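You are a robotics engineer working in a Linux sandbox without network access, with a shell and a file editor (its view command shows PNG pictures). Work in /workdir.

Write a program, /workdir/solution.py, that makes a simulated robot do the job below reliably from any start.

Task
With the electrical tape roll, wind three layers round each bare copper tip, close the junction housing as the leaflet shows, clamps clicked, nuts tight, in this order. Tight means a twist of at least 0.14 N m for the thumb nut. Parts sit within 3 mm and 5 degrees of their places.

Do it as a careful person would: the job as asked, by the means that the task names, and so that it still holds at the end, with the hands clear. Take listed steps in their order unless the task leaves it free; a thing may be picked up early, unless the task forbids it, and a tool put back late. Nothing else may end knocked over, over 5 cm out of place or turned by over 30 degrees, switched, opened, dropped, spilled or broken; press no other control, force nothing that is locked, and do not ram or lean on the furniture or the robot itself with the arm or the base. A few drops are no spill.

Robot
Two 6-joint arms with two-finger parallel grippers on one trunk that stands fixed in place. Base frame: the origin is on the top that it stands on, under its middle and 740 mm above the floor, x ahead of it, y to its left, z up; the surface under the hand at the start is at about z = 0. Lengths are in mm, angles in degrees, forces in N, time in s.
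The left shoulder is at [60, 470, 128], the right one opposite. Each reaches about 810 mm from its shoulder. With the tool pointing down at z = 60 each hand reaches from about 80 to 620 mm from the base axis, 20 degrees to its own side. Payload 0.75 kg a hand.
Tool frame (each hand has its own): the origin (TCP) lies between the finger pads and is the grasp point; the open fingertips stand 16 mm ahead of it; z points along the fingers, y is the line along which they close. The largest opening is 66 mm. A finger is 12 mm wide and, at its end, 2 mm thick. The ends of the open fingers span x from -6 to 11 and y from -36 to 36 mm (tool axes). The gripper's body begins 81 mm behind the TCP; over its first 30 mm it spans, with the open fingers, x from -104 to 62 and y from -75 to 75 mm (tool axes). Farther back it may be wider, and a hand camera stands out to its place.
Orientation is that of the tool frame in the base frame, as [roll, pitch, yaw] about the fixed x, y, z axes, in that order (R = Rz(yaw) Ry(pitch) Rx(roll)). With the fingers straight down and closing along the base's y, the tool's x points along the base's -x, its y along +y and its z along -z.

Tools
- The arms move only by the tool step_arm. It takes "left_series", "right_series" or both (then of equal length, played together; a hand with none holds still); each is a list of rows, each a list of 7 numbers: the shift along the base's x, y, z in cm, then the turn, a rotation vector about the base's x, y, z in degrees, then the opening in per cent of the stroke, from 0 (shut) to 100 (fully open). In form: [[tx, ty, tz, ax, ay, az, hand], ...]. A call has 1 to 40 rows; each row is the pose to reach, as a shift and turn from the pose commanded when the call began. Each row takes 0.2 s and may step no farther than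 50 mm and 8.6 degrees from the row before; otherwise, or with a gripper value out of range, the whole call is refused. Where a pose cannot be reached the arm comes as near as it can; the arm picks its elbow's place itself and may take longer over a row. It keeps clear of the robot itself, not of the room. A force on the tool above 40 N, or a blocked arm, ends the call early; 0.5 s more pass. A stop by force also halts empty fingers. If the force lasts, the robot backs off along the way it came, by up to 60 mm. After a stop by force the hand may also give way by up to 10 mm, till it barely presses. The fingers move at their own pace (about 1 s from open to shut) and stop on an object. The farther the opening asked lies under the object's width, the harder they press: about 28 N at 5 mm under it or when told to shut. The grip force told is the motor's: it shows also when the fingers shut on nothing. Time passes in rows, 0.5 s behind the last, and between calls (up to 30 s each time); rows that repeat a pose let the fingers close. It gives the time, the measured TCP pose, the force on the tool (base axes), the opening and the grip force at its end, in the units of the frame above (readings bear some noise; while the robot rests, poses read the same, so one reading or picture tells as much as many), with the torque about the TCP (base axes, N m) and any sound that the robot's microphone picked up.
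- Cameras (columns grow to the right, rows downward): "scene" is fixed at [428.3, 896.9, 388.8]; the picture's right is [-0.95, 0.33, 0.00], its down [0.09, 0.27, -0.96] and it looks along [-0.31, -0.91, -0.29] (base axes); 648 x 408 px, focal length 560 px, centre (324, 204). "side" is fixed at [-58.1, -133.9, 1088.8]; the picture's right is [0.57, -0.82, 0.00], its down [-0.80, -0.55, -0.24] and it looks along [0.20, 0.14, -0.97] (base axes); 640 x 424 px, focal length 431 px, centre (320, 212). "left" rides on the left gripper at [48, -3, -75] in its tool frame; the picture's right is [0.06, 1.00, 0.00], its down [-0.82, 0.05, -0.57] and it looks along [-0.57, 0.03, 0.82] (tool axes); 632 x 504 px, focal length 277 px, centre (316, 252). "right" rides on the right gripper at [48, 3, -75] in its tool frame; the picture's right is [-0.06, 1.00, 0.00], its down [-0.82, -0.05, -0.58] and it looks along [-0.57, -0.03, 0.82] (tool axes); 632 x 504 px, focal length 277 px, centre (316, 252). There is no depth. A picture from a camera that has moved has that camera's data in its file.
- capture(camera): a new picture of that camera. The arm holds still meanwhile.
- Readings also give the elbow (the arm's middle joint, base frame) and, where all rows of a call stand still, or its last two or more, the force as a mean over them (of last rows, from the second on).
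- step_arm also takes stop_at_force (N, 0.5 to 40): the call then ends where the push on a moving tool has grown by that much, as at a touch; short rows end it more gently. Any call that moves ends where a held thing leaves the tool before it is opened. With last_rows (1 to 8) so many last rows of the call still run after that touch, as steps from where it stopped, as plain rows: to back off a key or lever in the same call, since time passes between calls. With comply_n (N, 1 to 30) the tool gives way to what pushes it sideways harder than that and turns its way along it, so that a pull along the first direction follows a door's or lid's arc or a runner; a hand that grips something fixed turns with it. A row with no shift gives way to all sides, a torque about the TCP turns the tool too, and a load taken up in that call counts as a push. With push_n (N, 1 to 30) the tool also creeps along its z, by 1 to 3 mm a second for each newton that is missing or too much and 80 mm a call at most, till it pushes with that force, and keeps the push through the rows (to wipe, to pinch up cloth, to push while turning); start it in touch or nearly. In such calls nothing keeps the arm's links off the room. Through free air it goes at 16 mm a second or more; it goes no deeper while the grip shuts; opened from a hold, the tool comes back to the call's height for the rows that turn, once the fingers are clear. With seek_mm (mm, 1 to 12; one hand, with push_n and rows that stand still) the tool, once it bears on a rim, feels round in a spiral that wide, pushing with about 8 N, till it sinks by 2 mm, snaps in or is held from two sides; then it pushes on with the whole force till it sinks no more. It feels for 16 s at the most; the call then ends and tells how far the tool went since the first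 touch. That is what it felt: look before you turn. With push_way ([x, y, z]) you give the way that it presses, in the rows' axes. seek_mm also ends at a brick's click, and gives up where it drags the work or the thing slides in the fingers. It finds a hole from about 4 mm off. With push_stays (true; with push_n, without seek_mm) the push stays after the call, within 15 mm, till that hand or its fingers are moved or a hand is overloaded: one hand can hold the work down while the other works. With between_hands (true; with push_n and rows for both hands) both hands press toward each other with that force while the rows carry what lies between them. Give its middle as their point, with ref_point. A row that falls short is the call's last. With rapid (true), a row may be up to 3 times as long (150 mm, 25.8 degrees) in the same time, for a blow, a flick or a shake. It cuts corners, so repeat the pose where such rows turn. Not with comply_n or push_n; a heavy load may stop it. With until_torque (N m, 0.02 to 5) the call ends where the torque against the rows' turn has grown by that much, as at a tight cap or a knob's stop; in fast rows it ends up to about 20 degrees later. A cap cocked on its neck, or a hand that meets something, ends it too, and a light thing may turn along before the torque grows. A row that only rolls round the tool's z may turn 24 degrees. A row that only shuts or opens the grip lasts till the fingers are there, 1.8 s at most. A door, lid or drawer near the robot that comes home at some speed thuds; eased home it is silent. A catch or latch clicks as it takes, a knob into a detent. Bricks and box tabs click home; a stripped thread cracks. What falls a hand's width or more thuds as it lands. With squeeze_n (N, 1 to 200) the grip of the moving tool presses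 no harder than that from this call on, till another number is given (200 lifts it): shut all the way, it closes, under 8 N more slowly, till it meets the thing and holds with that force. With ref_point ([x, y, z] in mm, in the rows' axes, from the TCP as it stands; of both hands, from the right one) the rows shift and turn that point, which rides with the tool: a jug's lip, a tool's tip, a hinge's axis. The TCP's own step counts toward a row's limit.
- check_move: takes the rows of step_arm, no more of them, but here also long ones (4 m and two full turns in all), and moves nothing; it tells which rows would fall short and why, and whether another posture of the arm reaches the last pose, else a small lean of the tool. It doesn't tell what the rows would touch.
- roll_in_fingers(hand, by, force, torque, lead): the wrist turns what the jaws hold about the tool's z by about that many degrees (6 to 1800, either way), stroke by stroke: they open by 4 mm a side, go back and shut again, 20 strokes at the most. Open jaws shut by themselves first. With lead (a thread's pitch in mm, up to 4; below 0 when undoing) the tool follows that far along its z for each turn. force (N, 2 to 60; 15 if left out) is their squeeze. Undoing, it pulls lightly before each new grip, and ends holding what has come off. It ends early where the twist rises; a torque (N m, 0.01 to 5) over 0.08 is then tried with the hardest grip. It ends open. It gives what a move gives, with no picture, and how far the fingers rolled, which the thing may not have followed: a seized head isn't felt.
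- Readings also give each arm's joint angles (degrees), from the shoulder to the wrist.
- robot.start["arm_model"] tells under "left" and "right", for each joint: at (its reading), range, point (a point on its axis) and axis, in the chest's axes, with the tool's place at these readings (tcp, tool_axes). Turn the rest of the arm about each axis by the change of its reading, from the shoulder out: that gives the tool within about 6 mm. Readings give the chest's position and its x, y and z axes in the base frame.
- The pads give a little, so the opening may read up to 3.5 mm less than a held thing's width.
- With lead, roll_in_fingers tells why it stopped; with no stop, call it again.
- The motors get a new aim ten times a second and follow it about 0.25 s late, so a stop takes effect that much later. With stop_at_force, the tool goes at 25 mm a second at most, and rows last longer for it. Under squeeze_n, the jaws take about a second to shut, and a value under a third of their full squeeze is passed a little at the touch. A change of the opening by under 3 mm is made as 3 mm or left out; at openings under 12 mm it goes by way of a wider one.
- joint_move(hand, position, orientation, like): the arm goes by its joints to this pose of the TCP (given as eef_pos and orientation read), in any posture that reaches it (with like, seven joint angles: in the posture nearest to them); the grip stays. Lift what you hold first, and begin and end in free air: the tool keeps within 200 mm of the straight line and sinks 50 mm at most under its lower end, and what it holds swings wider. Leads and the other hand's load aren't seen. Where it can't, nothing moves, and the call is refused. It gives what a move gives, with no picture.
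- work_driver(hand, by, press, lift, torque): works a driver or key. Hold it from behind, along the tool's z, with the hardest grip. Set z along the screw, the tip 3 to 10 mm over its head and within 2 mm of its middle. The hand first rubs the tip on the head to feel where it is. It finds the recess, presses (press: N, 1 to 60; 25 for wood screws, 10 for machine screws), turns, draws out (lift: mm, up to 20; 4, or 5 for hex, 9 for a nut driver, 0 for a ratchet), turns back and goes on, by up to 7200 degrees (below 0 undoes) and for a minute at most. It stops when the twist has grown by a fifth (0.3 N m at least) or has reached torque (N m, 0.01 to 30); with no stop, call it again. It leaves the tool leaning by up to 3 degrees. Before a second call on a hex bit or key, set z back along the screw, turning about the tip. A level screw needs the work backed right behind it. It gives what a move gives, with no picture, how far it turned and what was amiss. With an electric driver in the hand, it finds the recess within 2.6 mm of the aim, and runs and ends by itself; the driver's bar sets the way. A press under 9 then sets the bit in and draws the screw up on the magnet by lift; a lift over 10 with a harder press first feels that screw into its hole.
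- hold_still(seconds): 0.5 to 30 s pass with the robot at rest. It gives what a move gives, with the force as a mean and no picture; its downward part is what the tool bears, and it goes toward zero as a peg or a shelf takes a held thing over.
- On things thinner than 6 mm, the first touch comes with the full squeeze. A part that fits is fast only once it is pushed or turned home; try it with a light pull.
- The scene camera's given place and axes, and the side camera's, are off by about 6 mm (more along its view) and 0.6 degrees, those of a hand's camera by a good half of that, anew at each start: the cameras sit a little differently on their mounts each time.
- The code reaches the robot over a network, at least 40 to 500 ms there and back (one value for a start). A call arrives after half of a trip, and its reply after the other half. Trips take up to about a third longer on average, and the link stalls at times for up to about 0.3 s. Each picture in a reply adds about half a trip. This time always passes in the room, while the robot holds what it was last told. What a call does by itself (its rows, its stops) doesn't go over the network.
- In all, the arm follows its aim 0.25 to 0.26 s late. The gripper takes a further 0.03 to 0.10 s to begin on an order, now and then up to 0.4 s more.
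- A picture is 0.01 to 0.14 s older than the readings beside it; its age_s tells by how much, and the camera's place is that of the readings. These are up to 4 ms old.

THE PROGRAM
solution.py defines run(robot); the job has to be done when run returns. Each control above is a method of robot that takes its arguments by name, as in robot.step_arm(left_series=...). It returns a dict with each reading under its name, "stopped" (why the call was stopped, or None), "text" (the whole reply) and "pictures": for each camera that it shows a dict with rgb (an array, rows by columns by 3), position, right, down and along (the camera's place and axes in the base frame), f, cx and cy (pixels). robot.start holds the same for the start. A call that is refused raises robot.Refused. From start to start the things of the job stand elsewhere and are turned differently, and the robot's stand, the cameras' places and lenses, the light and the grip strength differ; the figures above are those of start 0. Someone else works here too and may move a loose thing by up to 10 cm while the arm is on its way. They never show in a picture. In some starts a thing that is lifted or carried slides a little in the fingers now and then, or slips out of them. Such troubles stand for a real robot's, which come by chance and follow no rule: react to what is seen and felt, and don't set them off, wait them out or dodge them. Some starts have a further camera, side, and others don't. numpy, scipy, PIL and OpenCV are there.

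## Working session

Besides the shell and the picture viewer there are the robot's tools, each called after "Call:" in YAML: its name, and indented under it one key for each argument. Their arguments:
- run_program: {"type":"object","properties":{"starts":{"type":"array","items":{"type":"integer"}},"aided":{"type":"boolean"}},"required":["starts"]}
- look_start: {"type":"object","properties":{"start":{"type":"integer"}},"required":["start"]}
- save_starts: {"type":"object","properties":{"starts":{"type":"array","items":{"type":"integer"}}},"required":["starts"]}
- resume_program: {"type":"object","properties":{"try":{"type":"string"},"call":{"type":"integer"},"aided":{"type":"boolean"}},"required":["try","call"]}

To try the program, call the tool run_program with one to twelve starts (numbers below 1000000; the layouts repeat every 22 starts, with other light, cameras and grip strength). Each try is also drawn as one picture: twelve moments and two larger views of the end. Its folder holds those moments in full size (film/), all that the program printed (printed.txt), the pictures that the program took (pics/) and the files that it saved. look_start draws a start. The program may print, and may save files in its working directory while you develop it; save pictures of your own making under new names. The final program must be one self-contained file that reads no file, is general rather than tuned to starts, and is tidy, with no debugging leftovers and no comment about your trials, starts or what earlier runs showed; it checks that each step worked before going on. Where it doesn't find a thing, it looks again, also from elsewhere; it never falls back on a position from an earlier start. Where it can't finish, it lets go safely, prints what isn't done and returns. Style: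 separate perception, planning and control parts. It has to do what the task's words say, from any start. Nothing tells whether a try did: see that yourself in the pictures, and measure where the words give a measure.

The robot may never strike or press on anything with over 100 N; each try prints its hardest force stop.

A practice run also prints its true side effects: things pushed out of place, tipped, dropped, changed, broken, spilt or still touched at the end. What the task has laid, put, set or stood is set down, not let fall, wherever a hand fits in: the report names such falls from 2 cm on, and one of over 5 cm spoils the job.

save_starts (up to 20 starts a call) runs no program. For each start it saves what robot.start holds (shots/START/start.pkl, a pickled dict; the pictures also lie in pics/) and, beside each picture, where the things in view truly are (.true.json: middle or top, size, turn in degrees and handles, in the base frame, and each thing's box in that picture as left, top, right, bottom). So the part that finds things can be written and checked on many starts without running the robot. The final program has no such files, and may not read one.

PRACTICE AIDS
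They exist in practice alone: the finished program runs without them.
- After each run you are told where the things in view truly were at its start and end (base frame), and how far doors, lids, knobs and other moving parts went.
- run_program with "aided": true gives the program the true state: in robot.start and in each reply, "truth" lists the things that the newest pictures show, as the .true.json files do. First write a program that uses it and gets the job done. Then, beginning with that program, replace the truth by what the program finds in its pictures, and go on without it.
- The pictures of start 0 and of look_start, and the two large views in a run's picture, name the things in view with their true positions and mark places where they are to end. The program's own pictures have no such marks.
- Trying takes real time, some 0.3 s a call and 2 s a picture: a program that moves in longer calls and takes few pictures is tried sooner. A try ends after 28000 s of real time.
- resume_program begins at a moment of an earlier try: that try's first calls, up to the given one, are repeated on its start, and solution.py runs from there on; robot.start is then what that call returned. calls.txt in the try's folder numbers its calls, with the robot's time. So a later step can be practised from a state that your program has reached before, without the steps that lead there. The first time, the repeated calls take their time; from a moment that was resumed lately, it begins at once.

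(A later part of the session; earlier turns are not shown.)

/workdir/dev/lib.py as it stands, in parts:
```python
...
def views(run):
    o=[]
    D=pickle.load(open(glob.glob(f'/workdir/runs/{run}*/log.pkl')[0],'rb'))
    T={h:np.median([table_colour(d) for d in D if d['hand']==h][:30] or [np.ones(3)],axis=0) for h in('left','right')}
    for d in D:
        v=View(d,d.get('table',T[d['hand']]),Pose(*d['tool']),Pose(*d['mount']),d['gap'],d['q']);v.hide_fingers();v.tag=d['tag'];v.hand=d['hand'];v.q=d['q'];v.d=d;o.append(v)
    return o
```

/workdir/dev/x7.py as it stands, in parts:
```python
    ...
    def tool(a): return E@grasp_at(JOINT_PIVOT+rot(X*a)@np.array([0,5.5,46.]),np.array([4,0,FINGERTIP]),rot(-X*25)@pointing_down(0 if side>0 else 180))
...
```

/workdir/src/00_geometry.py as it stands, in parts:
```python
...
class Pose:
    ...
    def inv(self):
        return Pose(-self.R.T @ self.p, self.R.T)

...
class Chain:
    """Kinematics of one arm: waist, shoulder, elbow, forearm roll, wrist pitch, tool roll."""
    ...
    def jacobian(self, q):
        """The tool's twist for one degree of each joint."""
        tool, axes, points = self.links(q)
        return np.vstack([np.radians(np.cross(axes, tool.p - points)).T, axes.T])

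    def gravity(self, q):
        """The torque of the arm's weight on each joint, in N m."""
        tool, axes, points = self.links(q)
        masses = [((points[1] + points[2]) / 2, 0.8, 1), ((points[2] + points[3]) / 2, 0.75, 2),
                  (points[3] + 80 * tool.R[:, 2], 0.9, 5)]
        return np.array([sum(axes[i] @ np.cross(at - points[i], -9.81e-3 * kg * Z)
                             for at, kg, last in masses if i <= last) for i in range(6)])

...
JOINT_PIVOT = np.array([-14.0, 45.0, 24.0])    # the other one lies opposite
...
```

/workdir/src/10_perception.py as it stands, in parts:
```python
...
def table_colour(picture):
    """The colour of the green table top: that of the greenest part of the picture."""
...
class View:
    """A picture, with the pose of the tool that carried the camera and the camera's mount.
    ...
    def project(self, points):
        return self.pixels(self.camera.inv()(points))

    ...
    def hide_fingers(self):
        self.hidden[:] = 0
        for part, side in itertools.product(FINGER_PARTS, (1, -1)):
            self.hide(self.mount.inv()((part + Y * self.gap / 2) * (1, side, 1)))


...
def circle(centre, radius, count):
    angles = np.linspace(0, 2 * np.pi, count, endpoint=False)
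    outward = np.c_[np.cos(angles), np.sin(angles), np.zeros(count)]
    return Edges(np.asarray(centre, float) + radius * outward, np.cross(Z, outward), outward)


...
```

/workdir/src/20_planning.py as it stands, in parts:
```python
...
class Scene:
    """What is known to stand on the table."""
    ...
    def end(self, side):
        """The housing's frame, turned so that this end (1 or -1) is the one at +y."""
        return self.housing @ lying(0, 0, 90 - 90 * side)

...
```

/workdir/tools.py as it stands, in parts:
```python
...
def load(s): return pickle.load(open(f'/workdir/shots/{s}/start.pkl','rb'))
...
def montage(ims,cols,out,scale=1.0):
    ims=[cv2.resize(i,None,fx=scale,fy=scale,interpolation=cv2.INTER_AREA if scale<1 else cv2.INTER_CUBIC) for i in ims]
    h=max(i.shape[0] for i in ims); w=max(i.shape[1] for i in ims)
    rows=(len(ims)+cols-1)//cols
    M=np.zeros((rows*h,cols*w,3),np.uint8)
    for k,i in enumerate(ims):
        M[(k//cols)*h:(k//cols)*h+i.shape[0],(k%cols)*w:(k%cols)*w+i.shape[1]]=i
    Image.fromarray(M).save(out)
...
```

```bash
cd /workdir && awk '/CHECKPOINT nut1/{f=1} f' runs/013_start24/trace.txt | cut -c1-260 | grep -v "^   fit\|^   housing" | tail -n 130
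```

```text
#86 r back [172.9 -35.5  72.6] t 710.7
[([180.0, -36.0, 60.0], 0, 82.0, [52.0, 68.0], None), ([51.0, -204.0, 8.0], 0, 160.0, [0.0, 16.0], None)]
nut at [-0.1 -0.1 -6. ] in tool [ 0.5 -1.2 12.1]
gripped [172.8 -33.8  72.4] F [0.8 1.9 1.4] M [-0.22 -0.01  0.02] gap 21.5
  >> 717.1 r stopped in row 10 (right hand): the torque grew by the amount asked; the commanded pose is now the measured one
rolled -47 twist -0.01 stopped in row 10 (right hand): the torque grew by the amount asked; the commanded pose is now the measured one [176.6 -40.8  71.5] F [-0.4  0.   0.7] M [-0.08 -0.01  0.01] gap 17.4
CHECKPOINT snug 717.9
tight -44.5 aim -44.0 twist -0.18 [177.9 -42.7  71.4] F [ 0.  -4.7 -1.1] M [ 0.07 -0.04  0.18] gap 15.1
[([180.0, -36.0, 60.0], 0, 40.0, [52.0, 68.0], None), ([51.0, -204.0, 8.0], 0, 160.0, [0.0, 16.0], None)]
tight -41.6 aim -41.0 twist -0.14 [178.7 -46.3  70.4] F [-0.9 -8.2  5.6] M [0.14 0.03 0.14] gap 9.3
[([180.0, -36.0, 60.0], 0, 40.0, [52.0, 68.0], None), ([51.0, -204.0, 8.0], 0, 160.0, [0.0, 16.0], None)]
tight -38.4 aim -38.0 twist -0.15 [178.3 -47.1  70.5] F [-1.9 -9.2  4.8] M [ 0.12 -0.01  0.15] gap 8.1
[([180.0, -36.0, 60.0], 0, 40.0, [52.0, 68.0], None), ([51.0, -204.0, 8.0], 0, 160.0, [0.0, 16.0], None)]
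  >> 724.2 r stopped in row 2 (right hand): the held thing left the tool; the commanded pose is now the measured one
tight -35.8 aim -35.8 twist -0.01 [181.6 -48.7  70.5] F [-0.1 -2.8 -0.7] M [ 0.06 -0.01  0.01] gap 0.0
[([180.0, -36.0, 60.0], 0, 40.0, [52.0, 68.0], None), ([51.0, -204.0, 8.0], 0, 160.0, [0.0, 16.0], None)]
tight -33.3 aim -32.8 twist -0.12 [181.7 -48.4  70.5] F [-1.2 -1.7  1.3] M [ 0.08 -0.09  0.12] gap 0.0
[([180.0, -36.0, 60.0], 0, 40.0, [52.0, 68.0], None), ([51.0, -204.0, 8.0], 0, 160.0, [0.0, 16.0], None)]
tight -30.3 aim -29.8 twist -0.14 [181.5 -48.6  70.5] F [-0.1 -1.3  1.2] M [ 0.09 -0.04  0.14] gap 0.0
[([180.0, -36.0, 60.0], 0, 40.0, [52.0, 68.0], None), ([51.0, -204.0, 8.0], 0, 160.0, [0.0, 16.0], None)]
tight -27.5 aim -26.8 twist -0.14 [181.4 -49.   70.5] F [-0.3 -1.1  1. ] M [ 0.08 -0.01  0.14] gap 0.0
[([180.0, -36.0, 60.0], 0, 40.0, [52.0, 68.0], None), ([51.0, -204.0, 8.0], 0, 160.0, [0.0, 16.0], None)]
tight -24.4 aim -23.8 twist -0.13 [181.  -49.7  70.4] F [-1.1 -2.5  0.6] M [ 0.08 -0.05  0.13] gap 0.0
[([180.0, -36.0, 60.0], 0, 40.0, [52.0, 68.0], None), ([51.0, -204.0, 8.0], 0, 160.0, [0.0, 16.0], None)]
tight -21.3 aim -20.8 twist -0.13 [180.7 -50.   70.5] F [-1.6 -4.   3.2] M [ 0.18 -0.01  0.13] gap 0.0
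[([180.0, -36.0, 60.0], 0, 40.0, [52.0, 68.0], None), ([51.0, -204.0, 8.0], 0, 160.0, [0.0, 16.0], None)]
tight -18.4 aim -17.8 twist -0.17 [180.8 -50.1  70.6] F [-0.9 -3.2  0.8] M [ 0.08 -0.07  0.17] gap 0.0
[([180.0, -36.0, 60.0], 0, 40.0, [52.0, 68.0], None), ([51.0, -204.0, 8.0], 0, 160.0, [0.0, 16.0], None)]
tight -15.3 aim -14.8 twist -0.11 [180.5 -50.4  70.7] F [-2.2 -5.4  2.9] M [0.08 0.05 0.11] gap 0.0
[([180.0, -36.0, 60.0], 0, 40.0, [52.0, 68.0], None), ([51.0, -204.0, 8.0], 0, 160.0, [0.0, 16.0], None)]
tight -12.5 aim -11.8 twist -0.17 [180.3 -51.1  70.6] F [-0.3 -0.7  5.3] M [-0.05  0.03  0.17] gap 0.0
[([180.0, -36.0, 60.0], 0, 40.0, [52.0, 68.0], None), ([51.0, -204.0, 8.0], 0, 160.0, [0.0, 16.0], None)]
tight -9.5 aim -8.8 twist -0.18 [180.1 -51.4  70.6] F [-2.4 -6.1  4.7] M [ 0.14 -0.09  0.18] gap 0.0
[([180.0, -36.0, 60.0], 0, 40.0, [52.0, 68.0], None), ([51.0, -204.0, 8.0], 0, 160.0, [0.0, 16.0], None)]
tight -6.5 aim -5.8 twist -0.19 [179.6 -51.5  70.7] F [-2.  -7.2  4.6] M [ 0.17 -0.09  0.19] gap 0.0
[([180.0, -36.0, 60.0], 0, 40.0, [52.0, 68.0], None), ([51.0, -204.0, 8.0], 0, 160.0, [0.0, 16.0], None)]
#87 r after [181.1 -50.1 111.7] t 739.5
[([180.0, -36.0, 60.0], 0, 40.0, [52.0, 68.0], None), ([51.0, -204.0, 8.0], 0, 160.0, [0.0, 16.0], None)]
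plan thumb nut [  43.3 -205.9    7.5] -> 11.5 right direct [ 173.6 -162.    66.5] 22 [ 0.  0. -1.] [ 0.  0. -1.] 1.0s
#88 r track [  43.5 -208.2   59.4] t 745.3
#89 r track [  45.5 -202.    42. ] t 747.8
#90 r look_at_held [  45.8 -202.3   43.4] t 753.9
CHECKPOINT nut-1 753.9
#91 r look_at_held [ 173.9 -162.2  113.3] t 763.3
#92 r look_at_held [ 173.5 -162.1   86. ] t 765.5
sank 1.8029722819575937
nut [-0.7 -0.9 -1.8  0.1  0.1  0. ] in tool [-0.3 -0.2 11.7] [ 173.  -163.2   76.4] F [-1.2 -1.8  4.2] M [ 0.03  0.   -0.02] gap 19.7
[([180.0, -36.0, 60.0], 0, 40.0, [52.0, 68.0], None), ([180.0, -164.0, 66.0], 0, -67.0, [58.0, 74.0], None)]
rolled -6 twist -0.08 None [ 173.3 -162.2   75.8] F [-0.2 -0.6  2.5] M [-0.05 -0.1   0.07] gap 19.7
rolled 144 twist -0.05 None [ 173.4 -163.2   75.1] F [0.5 1.  2.9] M [-0.14  0.02  0.05] gap 19.7
back [ 172.2 -162.7   75.1] F [ 0.8  3.4 -0.5] M [ 0.08  0.02 -0.08] gap 31.6
#93 r back [ 172.2 -162.7   75.1] t 785.0
[([180.0, -36.0, 60.0], 0, 40.0, [52.0, 68.0], None), ([180.0, -164.0, 65.0], 0, -7.0, [57.0, 73.0], None)]
nut at [-0.7  0.6  0.9] in tool [2.  0.8 7.9]
gripped [ 175.  -161.3   80.1] F [0.1 0.9 0.3] M [-0.08 -0.05 -0.02] gap 20.9
rolled -0 twist -0.10 None [ 172.  -165.8   79.3] F [-2.6 -7.4  4.4] M [-0.24 -0.02  0.1 ] gap 20.0
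rolled 150 twist -0.17 None [ 173.  -158.9   79.7] F [ 0.5  4.5 -0.2] M [-0.06 -0.03  0.17] gap 20.0
back [ 172.2 -158.5   79.6] F [-0.6  1.2  0. ] M [-0.1   0.02 -0.01] gap 31.9
#94 r back [ 172.2 -158.5   79.6] t 802.2
[([180.0, -36.0, 60.0], 0, 40.0, [52.0, 68.0], None), ([180.0, -164.0, 64.0], 0, 60.0, [56.0, 72.0], None)]
nut at [-0.6  0.6 -0. ] in tool [-1.2  4.3 13.1]
gripped [ 174.7 -162.    77.2] F [ 0.5  0.5 -0.4] M [0.02 0.01 0.  ] gap 20.0
rolled -1 twist -0.10 None [ 172.9 -163.8   76.9] F [-1.6 -2.8  1. ] M [-0.21  0.04  0.1 ] gap 20.0
rolled 149 twist -0.08 None [ 173.4 -162.1   77. ] F [-0.8  0.6 -0.2] M [-0.13  0.11  0.08] gap 20.0
back [ 172.6 -162.8   76.9] F [ 0.  -0.2 -1.5] M [ 0.04  0.   -0.03] gap 31.9
#95 r back [ 172.6 -162.8   76.9] t 820.4
[([180.0, -36.0, 60.0], 0, 40.0, [52.0, 68.0], None), ([180.0, -164.0, 63.0], 0, 122.0, [55.0, 71.0], None)]
nut at [-0.5  0.7 -0.8] in tool [ 1.4  0.8 11.2]
gripped [ 174.4 -162.5   77.3] F [1.5 1.8 1.3] M [-0.14 -0.01  0.01] gap 20.9
rolled -1 twist -0.08 None [ 173.4 -162.8   77. ] F [-1.  -2.3  0.1] M [-0.21 -0.03  0.08] gap 20.3
rolled 149 twist -0.08 None [ 173.4 -162.8   76.9] F [ 0.4 -1.3  0. ] M [-0.08  0.03  0.08] gap 20.0
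back [ 172.2 -162.7   77. ] F [ 0.  -1.7 -0.2] M [ 0.03 -0.05 -0.04] gap 31.9
#96 r back [ 172.2 -162.7   77. ] t 836.2
[([180.0, -36.0, 60.0], 0, 40.0, [52.0, 68.0], None), ([180.0, -164.0, 63.0], 0, 169.0, [55.0, 71.0], None)]
nut at [-0.2  0.4 -2.1] in tool [ 1.4  0.9 12.6]
gripped [ 174.9 -161.6   76.1] F [1.1 1.8 0.1] M [-0.07  0.06  0.02] gap 21.2
rolled -0 twist -0.10 None [ 173.1 -164.2   75.5] F [-2.9 -2.4  1.5] M [-0.27  0.08  0.1 ] gap 20.9
rolled 149 twist -0.14 None [ 173.5 -162.3   75.3] F [-0.2 -0.2 -0.5] M [-0.08  0.    0.14] gap 20.3
back [ 173.3 -162.7   75.4] F [ 0.1 -0.8 -1.6] M [ 0.09  0.03 -0.05] gap 32.5
#97 r back [ 173.3 -162.7   75.4] t 851.7
[([180.0, -36.0, 60.0], 0, 40.0, [52.0, 68.0], None), ([180.0, -164.0, 62.0], 0, -141.0, [54.0, 70.0], None)]
nut at [-0.5  0.9 -2.2] in tool [ 1.   0.6 11.1]
gripped [ 175.  -162.1   75.6] F [0.8 0.3 2.5] M [-0.13 -0.21 -0.09] gap 21.2
rolled -0 twist -0.02 None [ 172.9 -163.9   75.2] F [-0.8 -2.3  0.8] M [-0.16  0.14  0.03] gap 20.3
rolled 150 twist -0.05 None [ 174.  -163.    75.6] F [-1.3 -2.   0.4] M [-0.03  0.09  0.05] gap 20.0
back [ 173.1 -163.3   75.5] F [-0.6 -0.4 -0.5] M [-0.03 -0.05 -0.03] gap 31.9
#98 r back [ 173.1 -163.3   75.5] t 869.5
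[([180.0, -36.0, 60.0], 0, 40.0, [52.0, 68.0], None), ([180.0, -164.0, 61.0], 0, -61.0, [53.0, 69.0], None)]
nut at [-0.4  0.7 -3.2] in tool [ 1.4  0.1 12.2]
gripped [ 174.8 -161.8   74.4] F [ 0.1 -0.2 -0.2] M [-0.12  0.    0.02] gap 20.9
rolled -0 twist -0.10 None [ 173.6 -163.2   73.7] F [-0.8 -4.4  0.7] M [-0.24  0.05  0.1 ] gap 20.3
rolled 150 twist -0.08 None [ 173.6 -162.4   73.7] F [-0.1 -1.5  1. ] M [-0.07  0.12  0.09] gap 20.0
back [ 172.9 -162.4   73.9] F [-0.1  1.   0. ] M [-0.04 -0.03 -0.03] gap 32.2
#99 r back [ 172.9 -162.4   73.9] t 885.2
[([180.0, -36.0, 60.0], 0, 40.0, [52.0, 68.0], None), ([180.0, -164.0, 60.0], 0, -10.0, [52.0, 68.0], None)]
nut at [-0.1  0.6 -4.7] in tool [ 0.8  1.  12.1]
gripped [ 174.6 -162.3   72.9] F [0.6 0.9 0.1] M [-0.02 -0.08  0.08] gap 21.5
  >> 891.3 r stopped in row 11 (right hand): the torque grew by the amount asked; the commanded pose is now the measured one
rolled -48 twist -0.11 stopped in row 11 (right hand): the torque grew by the amount asked; the commanded pose is now the measured one [ 180.1 -177.9   71. ] F [-1.9 -5.   0.6] M [ 0.08 -0.07  0.11] gap 0.0
CHECKPOINT snug 892.0
tight -44.9 aim -44.6 twist -0.10 [ 179.9 -178.1   71. ] F [-0.7 -0.1  1.1] M [ 0.1  -0.03  0.1 ] gap 0.0
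[([180.0, -36.0, 60.0], 0, 40.0, [52.0, 68.0], None), ([180.0, -164.0, 60.0], 0, -27.0, [52.0, 68.0], None)]
tight -42.0 aim -41.6 twist -0.08 [ 179.7 -178.3   71. ] F [-1.1 -1.2  0.3] M [ 0.05 -0.04  0.08] gap 0.0
[([180.0, -36.0, 60.0], 0, 40.0, [52.0, 68.0], None), ([180.0, -164.0, 60.0], 0, -27.0, [52.0, 68.0], None)]
tight -38.9 aim -38.6 twist -0.10 [ 179.4 -178.5   70.9] F [-1.1 -2.3  0.3] M [ 0.09 -0.01  0.1 ] gap 0.0
[([180.0, -36.0, 60.0], 0, 40.0, [52.0, 68.0], None), ([180.0, -164.0, 60.0], 0, -27.0, [52.0, 68.0], None)]
tight -36.1 aim -35.6 twist -0.10 [ 179.2 -178.6   70.9] F [-1.6 -2.6  0.8] M [ 0.08 -0.01  0.1 ] gap 0.0
[([180.0, -36.0, 60.0], 0, 40.0, [52.0, 68.0], None), ([180.0, -164.0, 60.0], 0, -27.0, [52.0, 68.0], None)]
tight -33.2 aim -32.6 twist -0.13 [ 179.  -178.7   70.9] F [-1.8 -3.   0.7] M [ 0.07 -0.11  0.13] gap 0.0
[([180.0, -36.0, 60.0], 0, 40.0, [52.0, 68.0], None), ([180.0, -164.0, 60.0], 0, -27.0, [52.0, 68.0], None)]
tight -30.2 aim -29.6 twist -0.12 [ 178.8 -178.7   70.9] F [-2.7 -4.6  0.2] M [ 0.12 -0.04  0.12] gap 0.0
[([180.0, -36.0, 60.0], 0, 40.0, [52.0, 68.0], None), ([180.0, -164.0, 60.0], 0, -27.0, [52.0, 68.0], None)]
tight -27.3 aim -26.6 twist -0.14 [ 178.6 -178.8   70.9] F [-1.9 -3.6 -0.5] M [ 0.04 -0.05  0.14] gap 0.0
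[([180.0, -36.0, 60.0], 0, 40.0, [52.0, 68.0], None), ([180.0, -164.0, 60.0], 0, -27.0, [52.0, 68.0], None)]
tight -24.2 aim -23.6 twist -0.05 [ 178.3 -178.9   70.9] F [-2.2 -3.2  0.8] M [ 0.04 -0.06  0.05] gap 0.0
[([180.0, -36.0, 60.0], 0, 40.0, [52.0, 68.0], None), ([180.0, -164.0, 60.0], 0, -27.0, [52.0, 68.0], None)]
tight -21.0 aim -20.6 twist -0.11 [ 178.3 -179.2   70.8] F [-2.9 -3.1  0.7] M [ 0.01 -0.06  0.11] gap 0.0
[([180.0, -36.0, 60.0], 0, 40.0, [52.0, 68.0], None), ([180.0, -164.0, 60.0], 0, -27.0, [52.0, 68.0], None)]
tight -17.9 aim -17.6 twist -0.08 [ 177.9 -179.5   70.8] F [-1.4 -2.7  2. ] M [0.13 0.01 0.08] gap 0.0
[([180.0, -36.0, 60.0], 0, 40.0, [52.0, 68.0], None), ([180.0, -164.0, 60.0], 0, -27.0, [52.0, 68.0], None)]
tight -15.0 aim -14.6 twist -0.18 [ 177.7 -179.8   70.7] F [-3.5 -3.8  3.8] M [ 0.13 -0.08  0.18] gap 0.0
[([180.0, -36.0, 60.0], 0, 40.0, [52.0, 68.0], None), ([180.0, -164.0, 60.0], 0, -27.0, [52.0, 68.0], None)]
tight -12.2 aim -11.6 twist -0.15 [ 177.4 -180.1   70.8] F [-3.  -6.2  2.2] M [ 0.15 -0.06  0.15] gap 0.0
[([180.0, -36.0, 60.0], 0, 40.0, [52.0, 68.0], None), ([180.0, -164.0, 60.0], 0, -27.0, [52.0, 68.0], None)]
tight -9.3 aim -8.6 twist -0.19 [ 177.  -180.2   70.9] F [-4.7 -7.3  5.7] M [ 0.17 -0.09  0.19] gap 0.0
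[([180.0, -36.0, 60.0], 0, 40.0, [52.0, 68.0], None), ([180.0, -164.0, 60.0], 0, -27.0, [52.0, 68.0], None)]
tight -6.4 aim -5.6 twist -0.21 [ 176.6 -180.5   70.9] F [-4.6 -7.9  5.5] M [ 0.16 -0.07  0.21] gap 0.0
[([180.0, -36.0, 60.0], 0, 40.0, [52.0, 68.0], None), ([180.0, -164.0, 60.0], 0, -27.0, [52.0, 68.0], None)]
#100 r after [ 177.2 -181.3  113.1] t 911.8
[([180.0, -36.0, 60.0], 0, 40.0, [52.0, 68.0], None), ([180.0, -164.0, 60.0], 0, -27.0, [52.0, 68.0], None)]
```

```bash
cd /workdir && for d in runs/*; do echo $d $(stat -c '%y' $d/solution.py | cut -c6-19) $(stat -c '%y' $d/film.png | cut -c6-19) $(tail -n1 $d/calls.txt | cut -c1-80); done; ls runs/013_start24/pics | wc -l; ls -la --time-style=full-iso runs/013_start24/*.pkl; nproc; free -g
```

```text
runs/003_start0 01-02 18:17:55 01-01 00:00:00 37 46.3 s capture
runs/004_start0 01-02 18:20:43 01-01 00:00:00 91 122.0 s capture
runs/005_start0 01-02 18:29:21 01-01 00:00:00 236 265.1 s step_arm
runs/005_start4 01-02 18:29:21 01-01 00:00:00 236 297.5 s step_arm
runs/005_start9 01-02 18:29:21 01-01 00:00:00 236 300.9 s step_arm
runs/006_start0 01-02 18:48:14 01-01 00:00:00 67 108.1 s capture
runs/007_start22 01-02 18:56:38 01-01 00:00:00 89 166.9 s step_arm
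runs/007_start23 01-02 18:56:39 01-01 00:00:00 85 179.0 s step_arm
runs/007_start24 01-02 18:56:39 01-01 00:00:00 86 145.0 s step_arm
runs/008_start22 01-02 19:08:47 01-01 00:00:00 369 564.5 s capture
runs/009_start25 01-02 21:39:51 01-01 00:00:00 493 737.4 s step_arm
runs/010_start0 01-02 21:57:20 01-01 00:00:00 121 155.9 s step_arm
runs/010_start25 01-02 21:57:18 01-01 00:00:00 121 138.7 s step_arm
runs/011_start22 01-02 22:08:47 01-01 00:00:00 400 715.3 s step_arm
runs/012_start24 01-02 22:41:25 01-01 00:00:00 369 815.5 s step_arm
runs/013_start24 01-02 23:02:53 01-01 00:00:00 532 915.6 s step_arm
312
-rw-r--r-- 1 agent agent    79980 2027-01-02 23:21:57.595265602 +0000 runs/013_start24/calls.pkl
-rw-r--r-- 1 agent agent  4538273 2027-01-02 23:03:59.104324817 +0000 runs/013_start24/cp_bearings.pkl
-rw-r--r-- 1 agent agent  4631232 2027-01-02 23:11:39.237548459 +0000 runs/013_start24/cp_clamp-1.pkl
-rw-r--r-- 1 agent agent  4590837 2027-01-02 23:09:18.702742926 +0000 runs/013_start24/cp_clamp1.pkl
-rw-r--r-- 1 agent agent  4690685 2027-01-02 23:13:06.884344838 +0000 runs/013_start24/cp_cover.pkl
-rw-r--r-- 1 agent agent  4719062 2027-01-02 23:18:26.492356520 +0000 runs/013_start24/cp_nut-1.pkl
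-rw-r--r-- 1 agent agent  4690817 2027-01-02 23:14:33.856348017 +0000 runs/013_start24/cp_nut1.pkl
-rw-r--r-- 1 agent agent  4719242 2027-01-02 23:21:21.564362918 +0000 runs/013_start24/cp_snug.pkl
-rw-r--r-- 1 agent agent 96598736 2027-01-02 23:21:57.588364235 +0000 runs/013_start24/log.pkl
-rw-r--r-- 1 agent agent   222473 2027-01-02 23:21:56.252364186 +0000 runs/013_start24/sends.pkl
2
               total        used        free      shared  buff/cache   available
Mem:               3           0           3           0           0           3
Swap:              0           0           0
```

View /workdir/runs/013_start24/film.png

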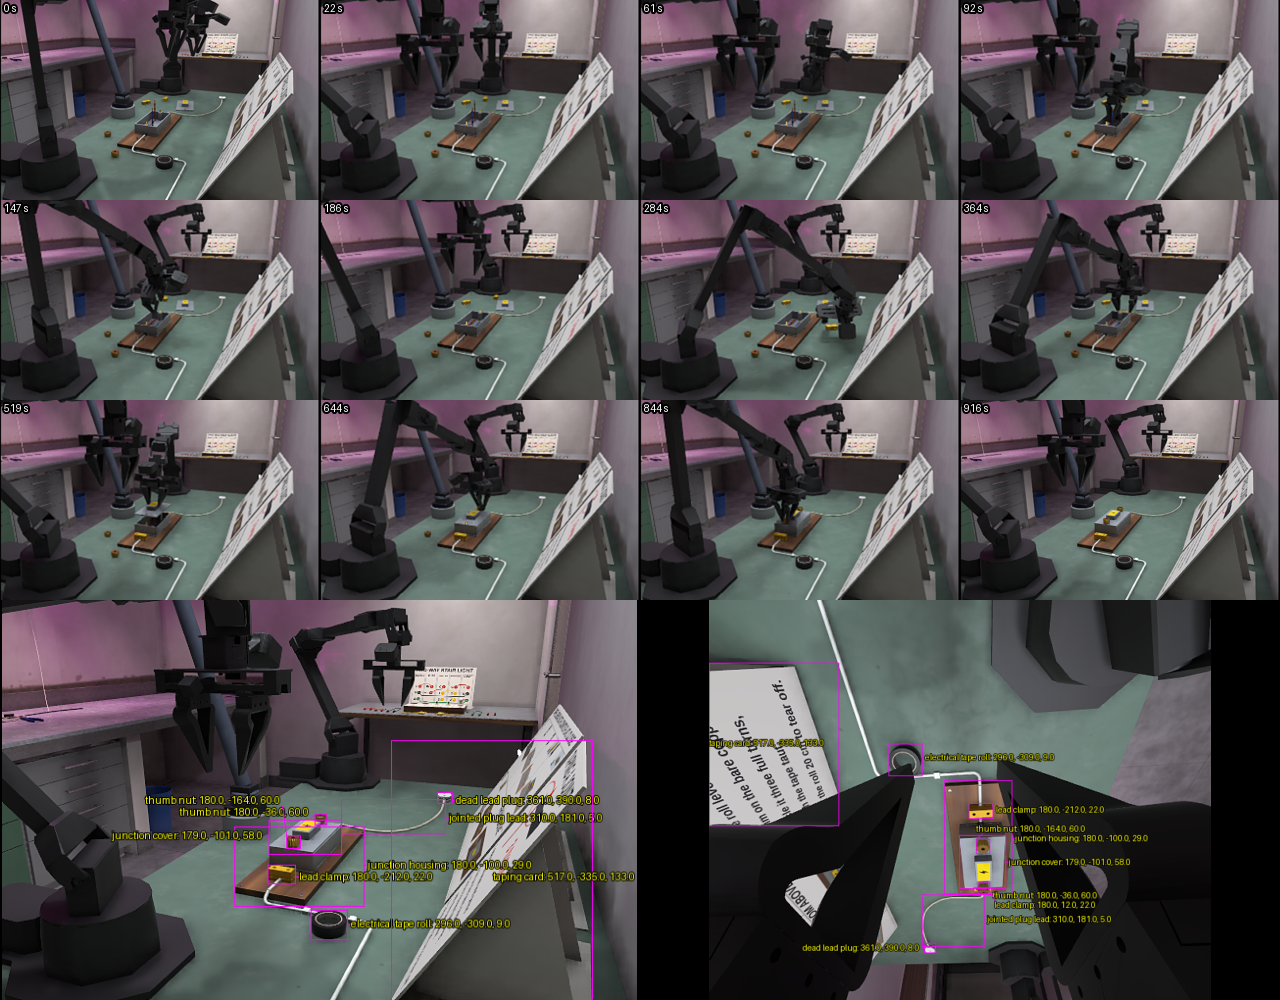

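```bash
cd /workdir && ls -la --time-style=full-iso runs/005*/log.pkl runs/007*/log.pkl runs/010*/*.pkl | cut -c30-; cat > /tmp/a.py <<'E'
exec(open('/workdir/dev/lib.py').read())
S=pickle.load(open('runs/013_start24/sends.pkl','rb'));C=pickle.load(open('runs/013_start24/calls.pkl','rb'))
for c in C:
    if 705<c[1]<725 or 884<c[1]<895: print(c[0][0],c[1],c[2],c[3],c[4],c[5])
E
python /tmp/a.py; grep -n "71[0-9]\.\|89[0-3]\." runs/013_start24/calls.txt; cat runs/013_start24/printed.txt | head
```

```text
0299 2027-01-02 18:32:40.219729837 +0000 runs/005_start0/log.pkl
0897 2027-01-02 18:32:59.019730524 +0000 runs/005_start4/log.pkl
0442 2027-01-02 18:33:01.239730606 +0000 runs/005_start9/log.pkl
7594 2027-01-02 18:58:46.651787089 +0000 runs/007_start22/log.pkl
7600 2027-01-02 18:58:53.075787324 +0000 runs/007_start23/log.pkl
7600 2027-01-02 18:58:35.915786697 +0000 runs/007_start24/log.pkl
5840 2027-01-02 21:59:14.545655493 +0000 runs/010_start0/calls.pkl
   5 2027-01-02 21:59:14.544725213 +0000 runs/010_start0/log.pkl
0959 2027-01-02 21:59:14.540182840 +0000 runs/010_start0/sends.pkl
5840 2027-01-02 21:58:59.288529223 +0000 runs/010_start25/calls.pkl
   5 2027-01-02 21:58:59.287295893 +0000 runs/010_start25/log.pkl
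0527 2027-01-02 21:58:59.280182282 +0000 runs/010_start25/sends.pkl
r 705.9 [ 74.32  32.29  80.24   1.03  64.89 149.31] [-0.1 -4.   1.3] [0.   0.09 0.09] 20.0
r 707.1 [ 74.28  32.32  80.22   1.16  65.08 149.22] [-1.2 -1.7 -1. ] [ 0.03 -0.07  0.01] 31.9
r 710.7 [  74.3    32.32   80.09    0.96   64.97 -149.32] [0.  0.8 0.3] [ 0.    0.03 -0.04] 31.9
r 711.9 [  74.59   32.62   79.68    0.74   64.95 -148.94] [-1.4 -7.1  0.2] [0.08 0.   0.03] 31.9
r 713.3 [  74.43   32.69   79.54    0.76   65.25 -149.1 ] [0.8 1.9 1.4] [-0.22 -0.01  0.02] 21.5
r 717.1 [ 74.    32.54  79.99   0.11  66.55 -46.94] [ 0.6 -1.6 -0.2] [-0.04  0.07  0.04] 17.7
r 717.9 [ 74.    32.57  79.94   0.03  66.64 -47.01] [-0.4  0.   0.7] [-0.08 -0.01  0.01] 17.4
r 719.0 [ 73.88  32.53  80.07   0.03  66.7  -47.13] [-0.4 -3.2  0.2] [0.11 0.03 0.08] 15.7
r 720.0 [ 73.86  32.58  79.96  -0.16  67.04 -44.48] [ 0.  -4.7 -1.1] [ 0.07 -0.04  0.18] 15.1
r 721.6 [ 73.64  32.52  80.26  -0.13  67.51 -41.61] [-0.9 -8.2  5.6] [0.14 0.03 0.14] 9.3
r 722.7 [ 73.63  32.53  80.22  -0.08  67.82 -38.43] [-1.9 -9.2  4.8] [ 0.12 -0.01  0.15] 8.1
r 724.2 [ 73.27  32.48  80.31  -0.29  67.76 -35.82] [1.2 1.5 0.3] [-0.06  0.03 -0.01] 0.0
r 885.2 [  68.38   11.99  109.01    1.39   56.46 -150.  ] [-0.1  1.   0. ] [-0.04 -0.03 -0.03] 32.2
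r 886.5 [  67.95   12.31  108.86    1.57   56.33 -150.32] [-2.3 -3.8 -0.6] [ 0.03 -0.08  0.01] 32.2
r 887.8 [  67.87   12.23  108.93    1.83   56.32 -150.44] [0.6 0.9 0.1] [-0.02 -0.08  0.08] 21.5
r 891.3 [ 66.57  12.17 109.47   0.65  58.67 -47.87] [ 0.4 -3.8  2. ] [ 0.    0.03 -0.01] 5.8
r 892.0 [ 66.66  12.14 109.54   0.37  59.12 -47.63] [-1.9 -5.   0.6] [ 0.08 -0.07  0.11] 0.0
r 893.0 [ 66.66  12.14 109.54   0.37  59.12 -47.63] [0.3 0.7 1.7] [-0.07  0.04  0.05] 0.0
r 894.0 [ 66.61  12.12 109.55   0.5   59.17 -44.94] [-0.7 -0.1  1.1] [ 0.1  -0.03  0.1 ] 0.0
372:372 710.7 s step_arm
373:373 710.7 s capture
374:374 710.9 s capture
375:375 711.9 s step_arm
376:376 713.3 s step_arm
377:377 717.1 s step_arm
378:378 717.9 s joint_move
379:379 719.0 s step_arm
496:496 891.3 s step_arm
497:497 892.0 s joint_move
498:498 893.0 s step_arm
```

```bash
cd /workdir && cat > /tmp/a.py <<'E'
exec(open('/workdir/dev/lib.py').read())
V=views('013')
ims=[V[i].rgb[150:430,170:470] for i in (79,80,86,92,93,99)]
montage(ims,3,'pics/a.png',1.6)
E
python /tmp/a.py; ls runs/013_start24/pics | tail -n 40 | tr '\n' ' '
```

```text
531_right.json 531_right.png 532_right.json 532_right.png 539_right.json 539_right.png 540_right.json 540_right.png 548_right.json 548_right.png 550_right.json 550_right.png 552_right.json 552_right.png 554_right.json 554_right.png 556_right.json 556_right.png 558_right.json 558_right.png 560_right.json 560_right.png 562_right.json 562_right.png 564_right.json 564_right.png 566_right.json 566_right.png 568_right.json 568_right.png 570_right.json 570_right.png 572_right.json 572_right.png 574_right.json 574_right.png 577_right.json 577_right.png 578_right.json 578_right.png 
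```

View /workdir/pics/a.png

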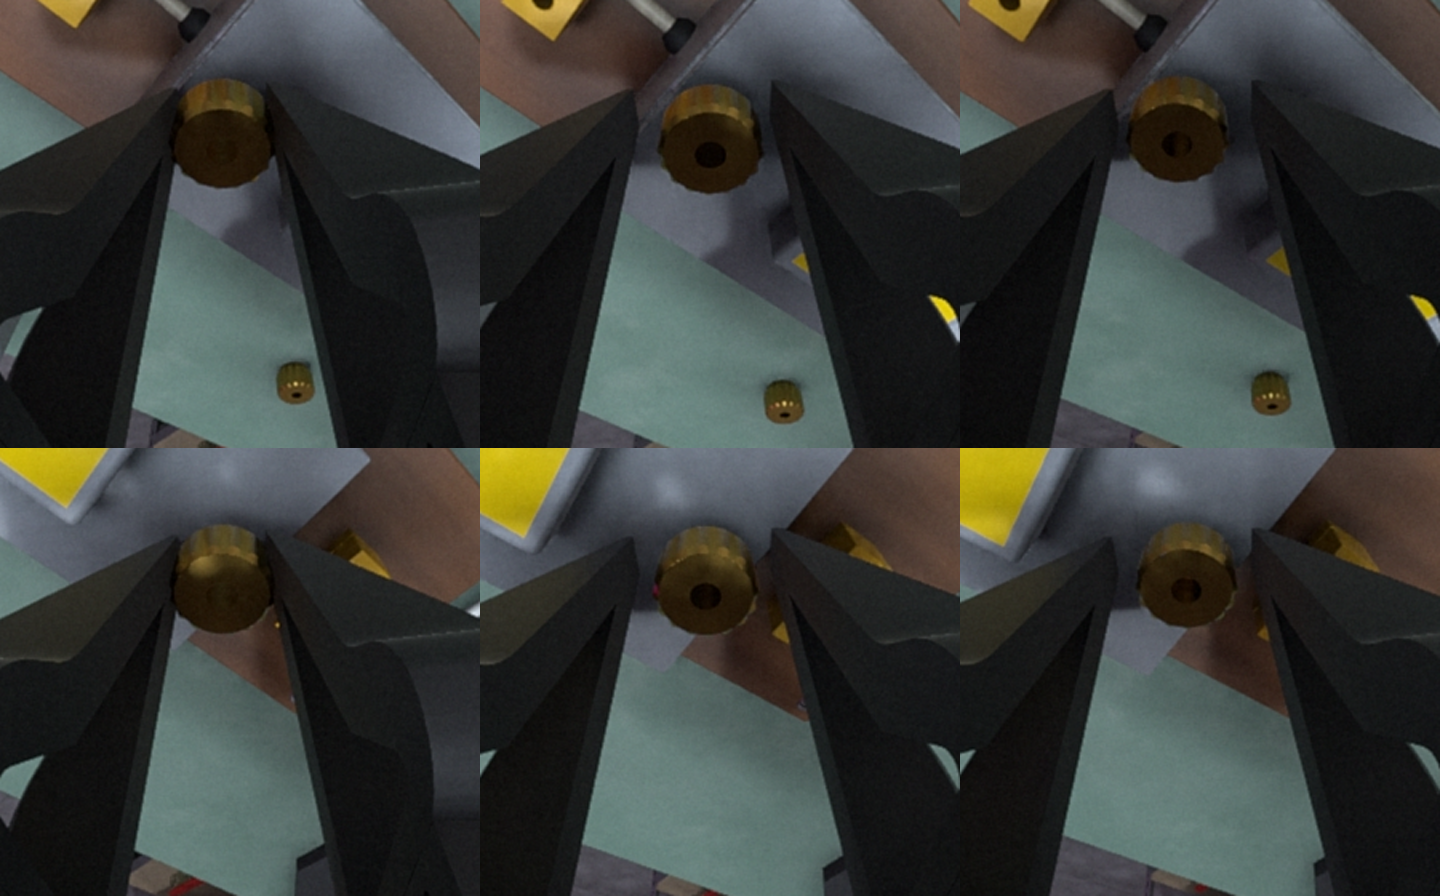

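```bash
cd /workdir && grep -n "^turn\|^press\|^lift" runs/011_start22/trace.txt | cut -c1-170 | head -n 42; cat > /tmp/a.py <<'E'
exec(open('/workdir/dev/lib.py').read())
for run in('011_start22','013_start24'):
  S=pickle.load(open('runs/%s/sends.pkl'%run,'rb'))
  for h,s in(('left',1),('right',-1)):
    ch=Chain(s);rows=[]
    for n,t,q0,a0,A,q,F,M,jr in S:
        if n!=h: continue
        J=ch.jacobian(q);tau=J[:3].T@F/1000*180/np.pi+J[3:].T@M
        rows.append((A[-1]-q,tau,ch.gravity(q)))
    d,tau,g=map(np.array,zip(*rows))
    print(run,h,len(d))
    for i in range(6):
        ok=np.abs(d[:,i]-np.median(d[:,i]))<3
        for it in range(3):
            Xm=np.c_[d[:,i],g[:,i],np.ones(len(d))];c=np.linalg.lstsq(Xm[ok],tau[ok,i],rcond=None)[0];r=tau[:,i]-Xm@c;ok=np.abs(r)<3*r[ok].std()
        print('  j',i,c,'res %.3f'%r[ok].std(),'tau sd %.3f'%tau[ok,i].std())
E
python /tmp/a.py
```

```text
85:press [ 4.4 -1.8 -2.3 -0.2 -0.3 -0.5] [221.9 -42.2 105. ] F [ 4.2  7.2 -1. ] M [-0.05  0.01  0.  ] gap 47.4
88:turn 1.00 [-4.7  1.5 -3.7 -0.6  0.3  0.3] [231.5 -38.5 103.7] F [ 0.7  6.4 -0.2] M [-0.03 -0.01 -0.05] gap 47.4
92:turn 2.00 [-5.4  1.1 -3.2 -0.5  0.5  0.1] [232.8 -38.9 104.1] F [ 0.2  6.3 -0.3] M [-0.05  0.01 -0.04] gap 47.4
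96:turn 3.00 [-6.9  1.8 -3.6 -0.5  0.7  0.3] [233.4 -38.1 103.7] F [ 0.9  7.  -0.4] M [-0.04  0.04 -0.03] gap 47.4
100:turn 3.28 [-0.3  2.2  0.1  0.4 -0.2  0.2] [185.9 -84.6 107.4] F [3.1 7.9 0. ] M [0.   0.02 0.05] gap 47.4
104:lift 40 [185.5 -84.8 145.6] F [ 0.4  2.1 -5.7] M [ 0.07 -0.07 -0.02] gap 47.4
106:lift 90 [186.2 -84.4 193.5] F [ 0.3  1.4 -5.5] M [ 0.05 -0.04 -0.02] gap 47.4
108:lift 130 [185.4 -84.8 233.5] F [-0.2  0.7 -6.5] M [ 0.08 -0.03 -0.04] gap 47.4
110:lift 170 [184.7 -84.9 274.2] F [-1.3 -4.2 -6.8] M [ 0.06 -0.04 -0.01] gap 47.4
112:lift 215 [185.7 -85.8 322.4] F [-2.5 -6.4 -5.7] M [ 0.06  0.02 -0.04] gap 47.4
120:press [ 4.1 -2.3 -6.  -0.9  0.1 -0.3] [192.2  46.9 101.3] F [3.9 7.5 0.2] M [-0.04  0.02  0.03] gap 47.4
124:turn 1.00 [-19.6 -23.1   6.   -3.   -2.5  -5.3] [186.5  26.8 113.3] F [0.8 4.9 4.5] M [-0.05  0.12  0.14] gap 47.4
128:turn 2.00 [-6.9  2.6  3.6  0.6  0.8  0.4] [201.8  51.8 111. ] F [0.1 9.3 1. ] M [-0.06  0.02 -0.07] gap 47.4
132:turn 3.00 [-7.   1.7  3.2  0.4  0.6  0.3] [203.6  51.1 110.5] F [0.  9.1 0.5] M [-0.09  0.   -0.04] gap 47.7
136:turn 3.28 [-0.1  0.8  7.5  1.1  0.2 -0.1] [156.9   3.7 115.1] F [ 1.5  6.6 -1.4] M [0.07 0.02 0.06] gap 47.7
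140:lift 40 [156.7   5.7 158. ] F [ 0.6  3.1 -5.4] M [ 0.05 -0.05 -0.06] gap 47.7
142:lift 90 [156.7   5.6 206.9] F [ 0.9  2.1 -5.1] M [-0.02 -0.02 -0.06] gap 47.7
144:lift 130 [156.6   5.2 252.1] F [-1.6 -6.6 -7.7] M [ 0.06  0.05 -0.02] gap 47.7
146:lift 170 [156.8   5.6 294.9] F [-0.7 -7.8 -5.4] M [ 0.    0.04 -0.07] gap 47.7
148:lift 215 [157.4   6.6 339.9] F [-2.1 -8.8 -7.3] M [ 0.06  0.02 -0.02] gap 47.7
011_start22 left 65
  j 0 [-0.19  0.   -0.03] res 0.211 tau sd 0.221
  j 1 [-0.32  0.02 -0.02] res 0.685 tau sd 0.723
  j 2 [-1.51 -0.26  0.8 ] res 1.052 tau sd 1.575
  j 3 [-0.07 -0.31  0.01] res 0.193 tau sd 0.194
  j 4 [-0.04 -2.13  0.37] res 0.855 tau sd 0.874
  j 5 [-0.1   0.    0.02] res 0.055 tau sd 0.069
011_start22 right 228
  j 0 [-0.12  0.    0.03] res 0.310 tau sd 0.319
  j 1 [-0.38 -0.02  0.33] res 0.746 tau sd 0.829
  j 2 [-1.29 -0.34  1.12] res 1.219 tau sd 1.438
  j 3 [0.01 0.03 0.02] res 0.176 tau sd 0.177
  j 4 [0.01 0.01 0.09] res 0.773 tau sd 0.773
  j 5 [-0.  0.  0.] res 0.046 tau sd 0.046
013_start24 left 103
  j 0 [-0.26  0.   -0.06] res 0.272 tau sd 0.281
  j 1 [-0.34  0.03 -0.12] res 0.741 tau sd 0.805
  j 2 [-2.2  -0.24 -0.05] res 1.094 tau sd 1.534
  j 3 [-0.02 -0.03 -0.02] res 0.141 tau sd 0.141
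  j 4 [ 0.06 -2.07  0.42] res 1.004 tau sd 1.027
  j 5 [-0.06  0.   -0.01] res 0.041 tau sd 0.047
013_start24 right 196
  j 0 [-0.41  0.    0.02] res 0.242 tau sd 0.256
  j 1 [-0.94 -0.1  -0.07] res 0.606 tau sd 0.726
  j 2 [-1.95 -0.39  0.31] res 0.732 tau sd 1.084
  j 3 [-0.05  0.05  0.01] res 0.166 tau sd 0.167
  j 4 [-0.01 -0.55  0.1 ] res 0.604 tau sd 0.607
  j 5 [-0.04 -0.    0.01] res 0.043 tau sd 0.046
```

```bash
cd /workdir && grep -h "heard" runs/01[123]*/trace.txt | cut -c1-200; cat > /tmp/a.py <<'E'
exec(open('/workdir/dev/lib.py').read())
ims=[]
for run in('009','011','013'):
    D=pickle.load(open(glob.glob(f'/workdir/runs/{run}*/log.pkl')[0],'rb'))
    print(run,[(i,d['tag']) for i,d in enumerate(D) if d['tag'] in('bent','press','back')][:10])
    ims+=[d['rgb'] for d in D if d['tag']=='bent']
montage(ims,3,'pics/a.png',0.8)
E
python /tmp/a.py
```

```text
  >> 806.3 r the right tool went since the first touch: [1.6, 1.0, -11.2] | heard: snap | stopped in row 15 (right hand): it sank and bears again, or is held from two sides; the commanded pose is now 
heard: snap
  >> 374.9 r heard: snap
  >> 481.3 r heard: snap
009 [(28, 'press'), (29, 'back'), (51, 'press'), (52, 'back'), (65, 'bent'), (68, 'bent')]
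011 [(53, 'press'), (54, 'back'), (61, 'press'), (62, 'back'), (70, 'bent'), (73, 'bent')]
013 [(24, 'bent'), (27, 'bent'), (80, 'back'), (81, 'back'), (82, 'back'), (83, 'back'), (84, 'back'), (85, 'back'), (86, 'back'), (93, 'back')]
```

View /workdir/pics/a.png

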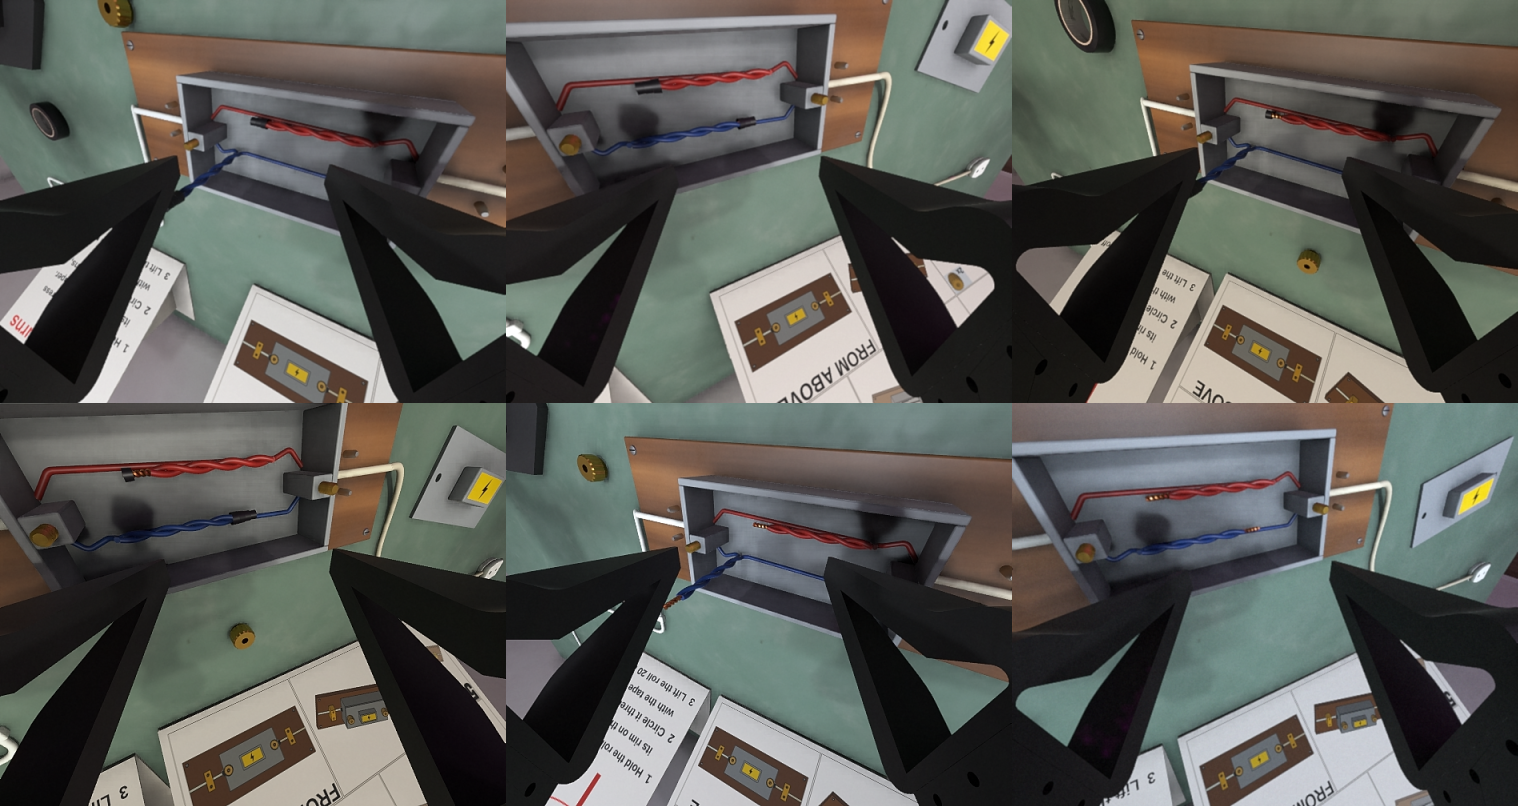

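```bash
cd /workdir && cat > /tmp/a.py <<'E'
exec(open('/workdir/dev/lib.py').read())
def some(run,idx):
    D=pickle.load(open(glob.glob(f'/workdir/runs/{run}*/log.pkl')[0],'rb'))
    T={h:np.median([table_colour(d) for d in D if d['hand']==h][:30] or [np.ones(3)],axis=0) for h in('left','right')}
    for i in idx:
        d=D[i];v=View(d,T[d['hand']],Pose(*d['tool']),Pose(*d['mount']),d['gap'],d['q']);v.hide_fingers();v.d=d;v.i=i;yield v
ims=[]
for v in some('009',list(range(27,50))+list(range(50,62))):
    sc=Scene(Pose(*v.d['H']));side=-1 if v.i<50 else 1
    E=sc.end(side);P=E(JOINT_PIVOT+Z*np.array([[50],[65.5],[78]]));u=v.project(P)
    loc=v.tool.inv()(P[1])
    if loc[0]>-15: continue
    x,y=u[1].astype(int);im=cv2.resize(v.rgb[max(y-35,0):y+35,max(x-35,0):x+35],None,fx=4,fy=4,interpolation=cv2.INTER_CUBIC)
    for p in u: cv2.circle(im,tuple(((p-(max(x-35,0),max(y-35,0))+.5)*4).astype(int).tolist()),2,(0,255,255),-1)
    cv2.putText(im,'%d %s'%(v.i,loc.round()),(3,14),0,.5,(255,255,0),1);ims.append(im)
montage(ims,5,'pics/a.png')
E
python /tmp/a.py;  grep "^turn\|^#" runs/009_start25/trace.txt | awk '/^turn/{t=$2} /^#/{printf "%s:%s ", $1, t}' | cut -c1-700
```

```text
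#0: #1: #2: #3: #4: #5: #6: #7: #8: #9: #10: #11: #12: #13: #14: #15: #16: #17: #18: #19: #20: #21: #22: #23: #24: #25: #26: #27: #28: #29: #30:0.50 #31:1.00 #32:1.50 #33:2.00 #34:2.50 #35:2.75 #36:2.85 #37:2.95 #38:3.05 #39:3.15 #40:3.25 #41:3.35 #42:3.50 #43:3.75 #44:4.00 #45:4.28 #46:4.28 #47:4.28 #48:4.28 #49:4.28 #50:4.28 #51:4.28 #52:4.28 #53:0.25 #54:0.50 #55:0.75 #56:1.00 #57:1.50 #58:2.00 #59:2.50 #60:3.00 #61:3.28 #62:3.28 #63:3.28 #64:3.28 #65:3.28 #66:3.28 #67:3.28 #68:3.28 #69:3.28 #70:3.28 #71:3.28 #72:3.28 #73:3.28 #74:3.28 #75:3.28 #76:3.28 #77:3.28 #78:3.28 #79:3.28 #80:3.28 #81:3.28 #82:3.28 #83:3.28 #84:3.28 #85:3.28 #86:3.28 #87:3.28 #88:3.28 #89:3.28 #90:3.28 #91:3.28 #9
```

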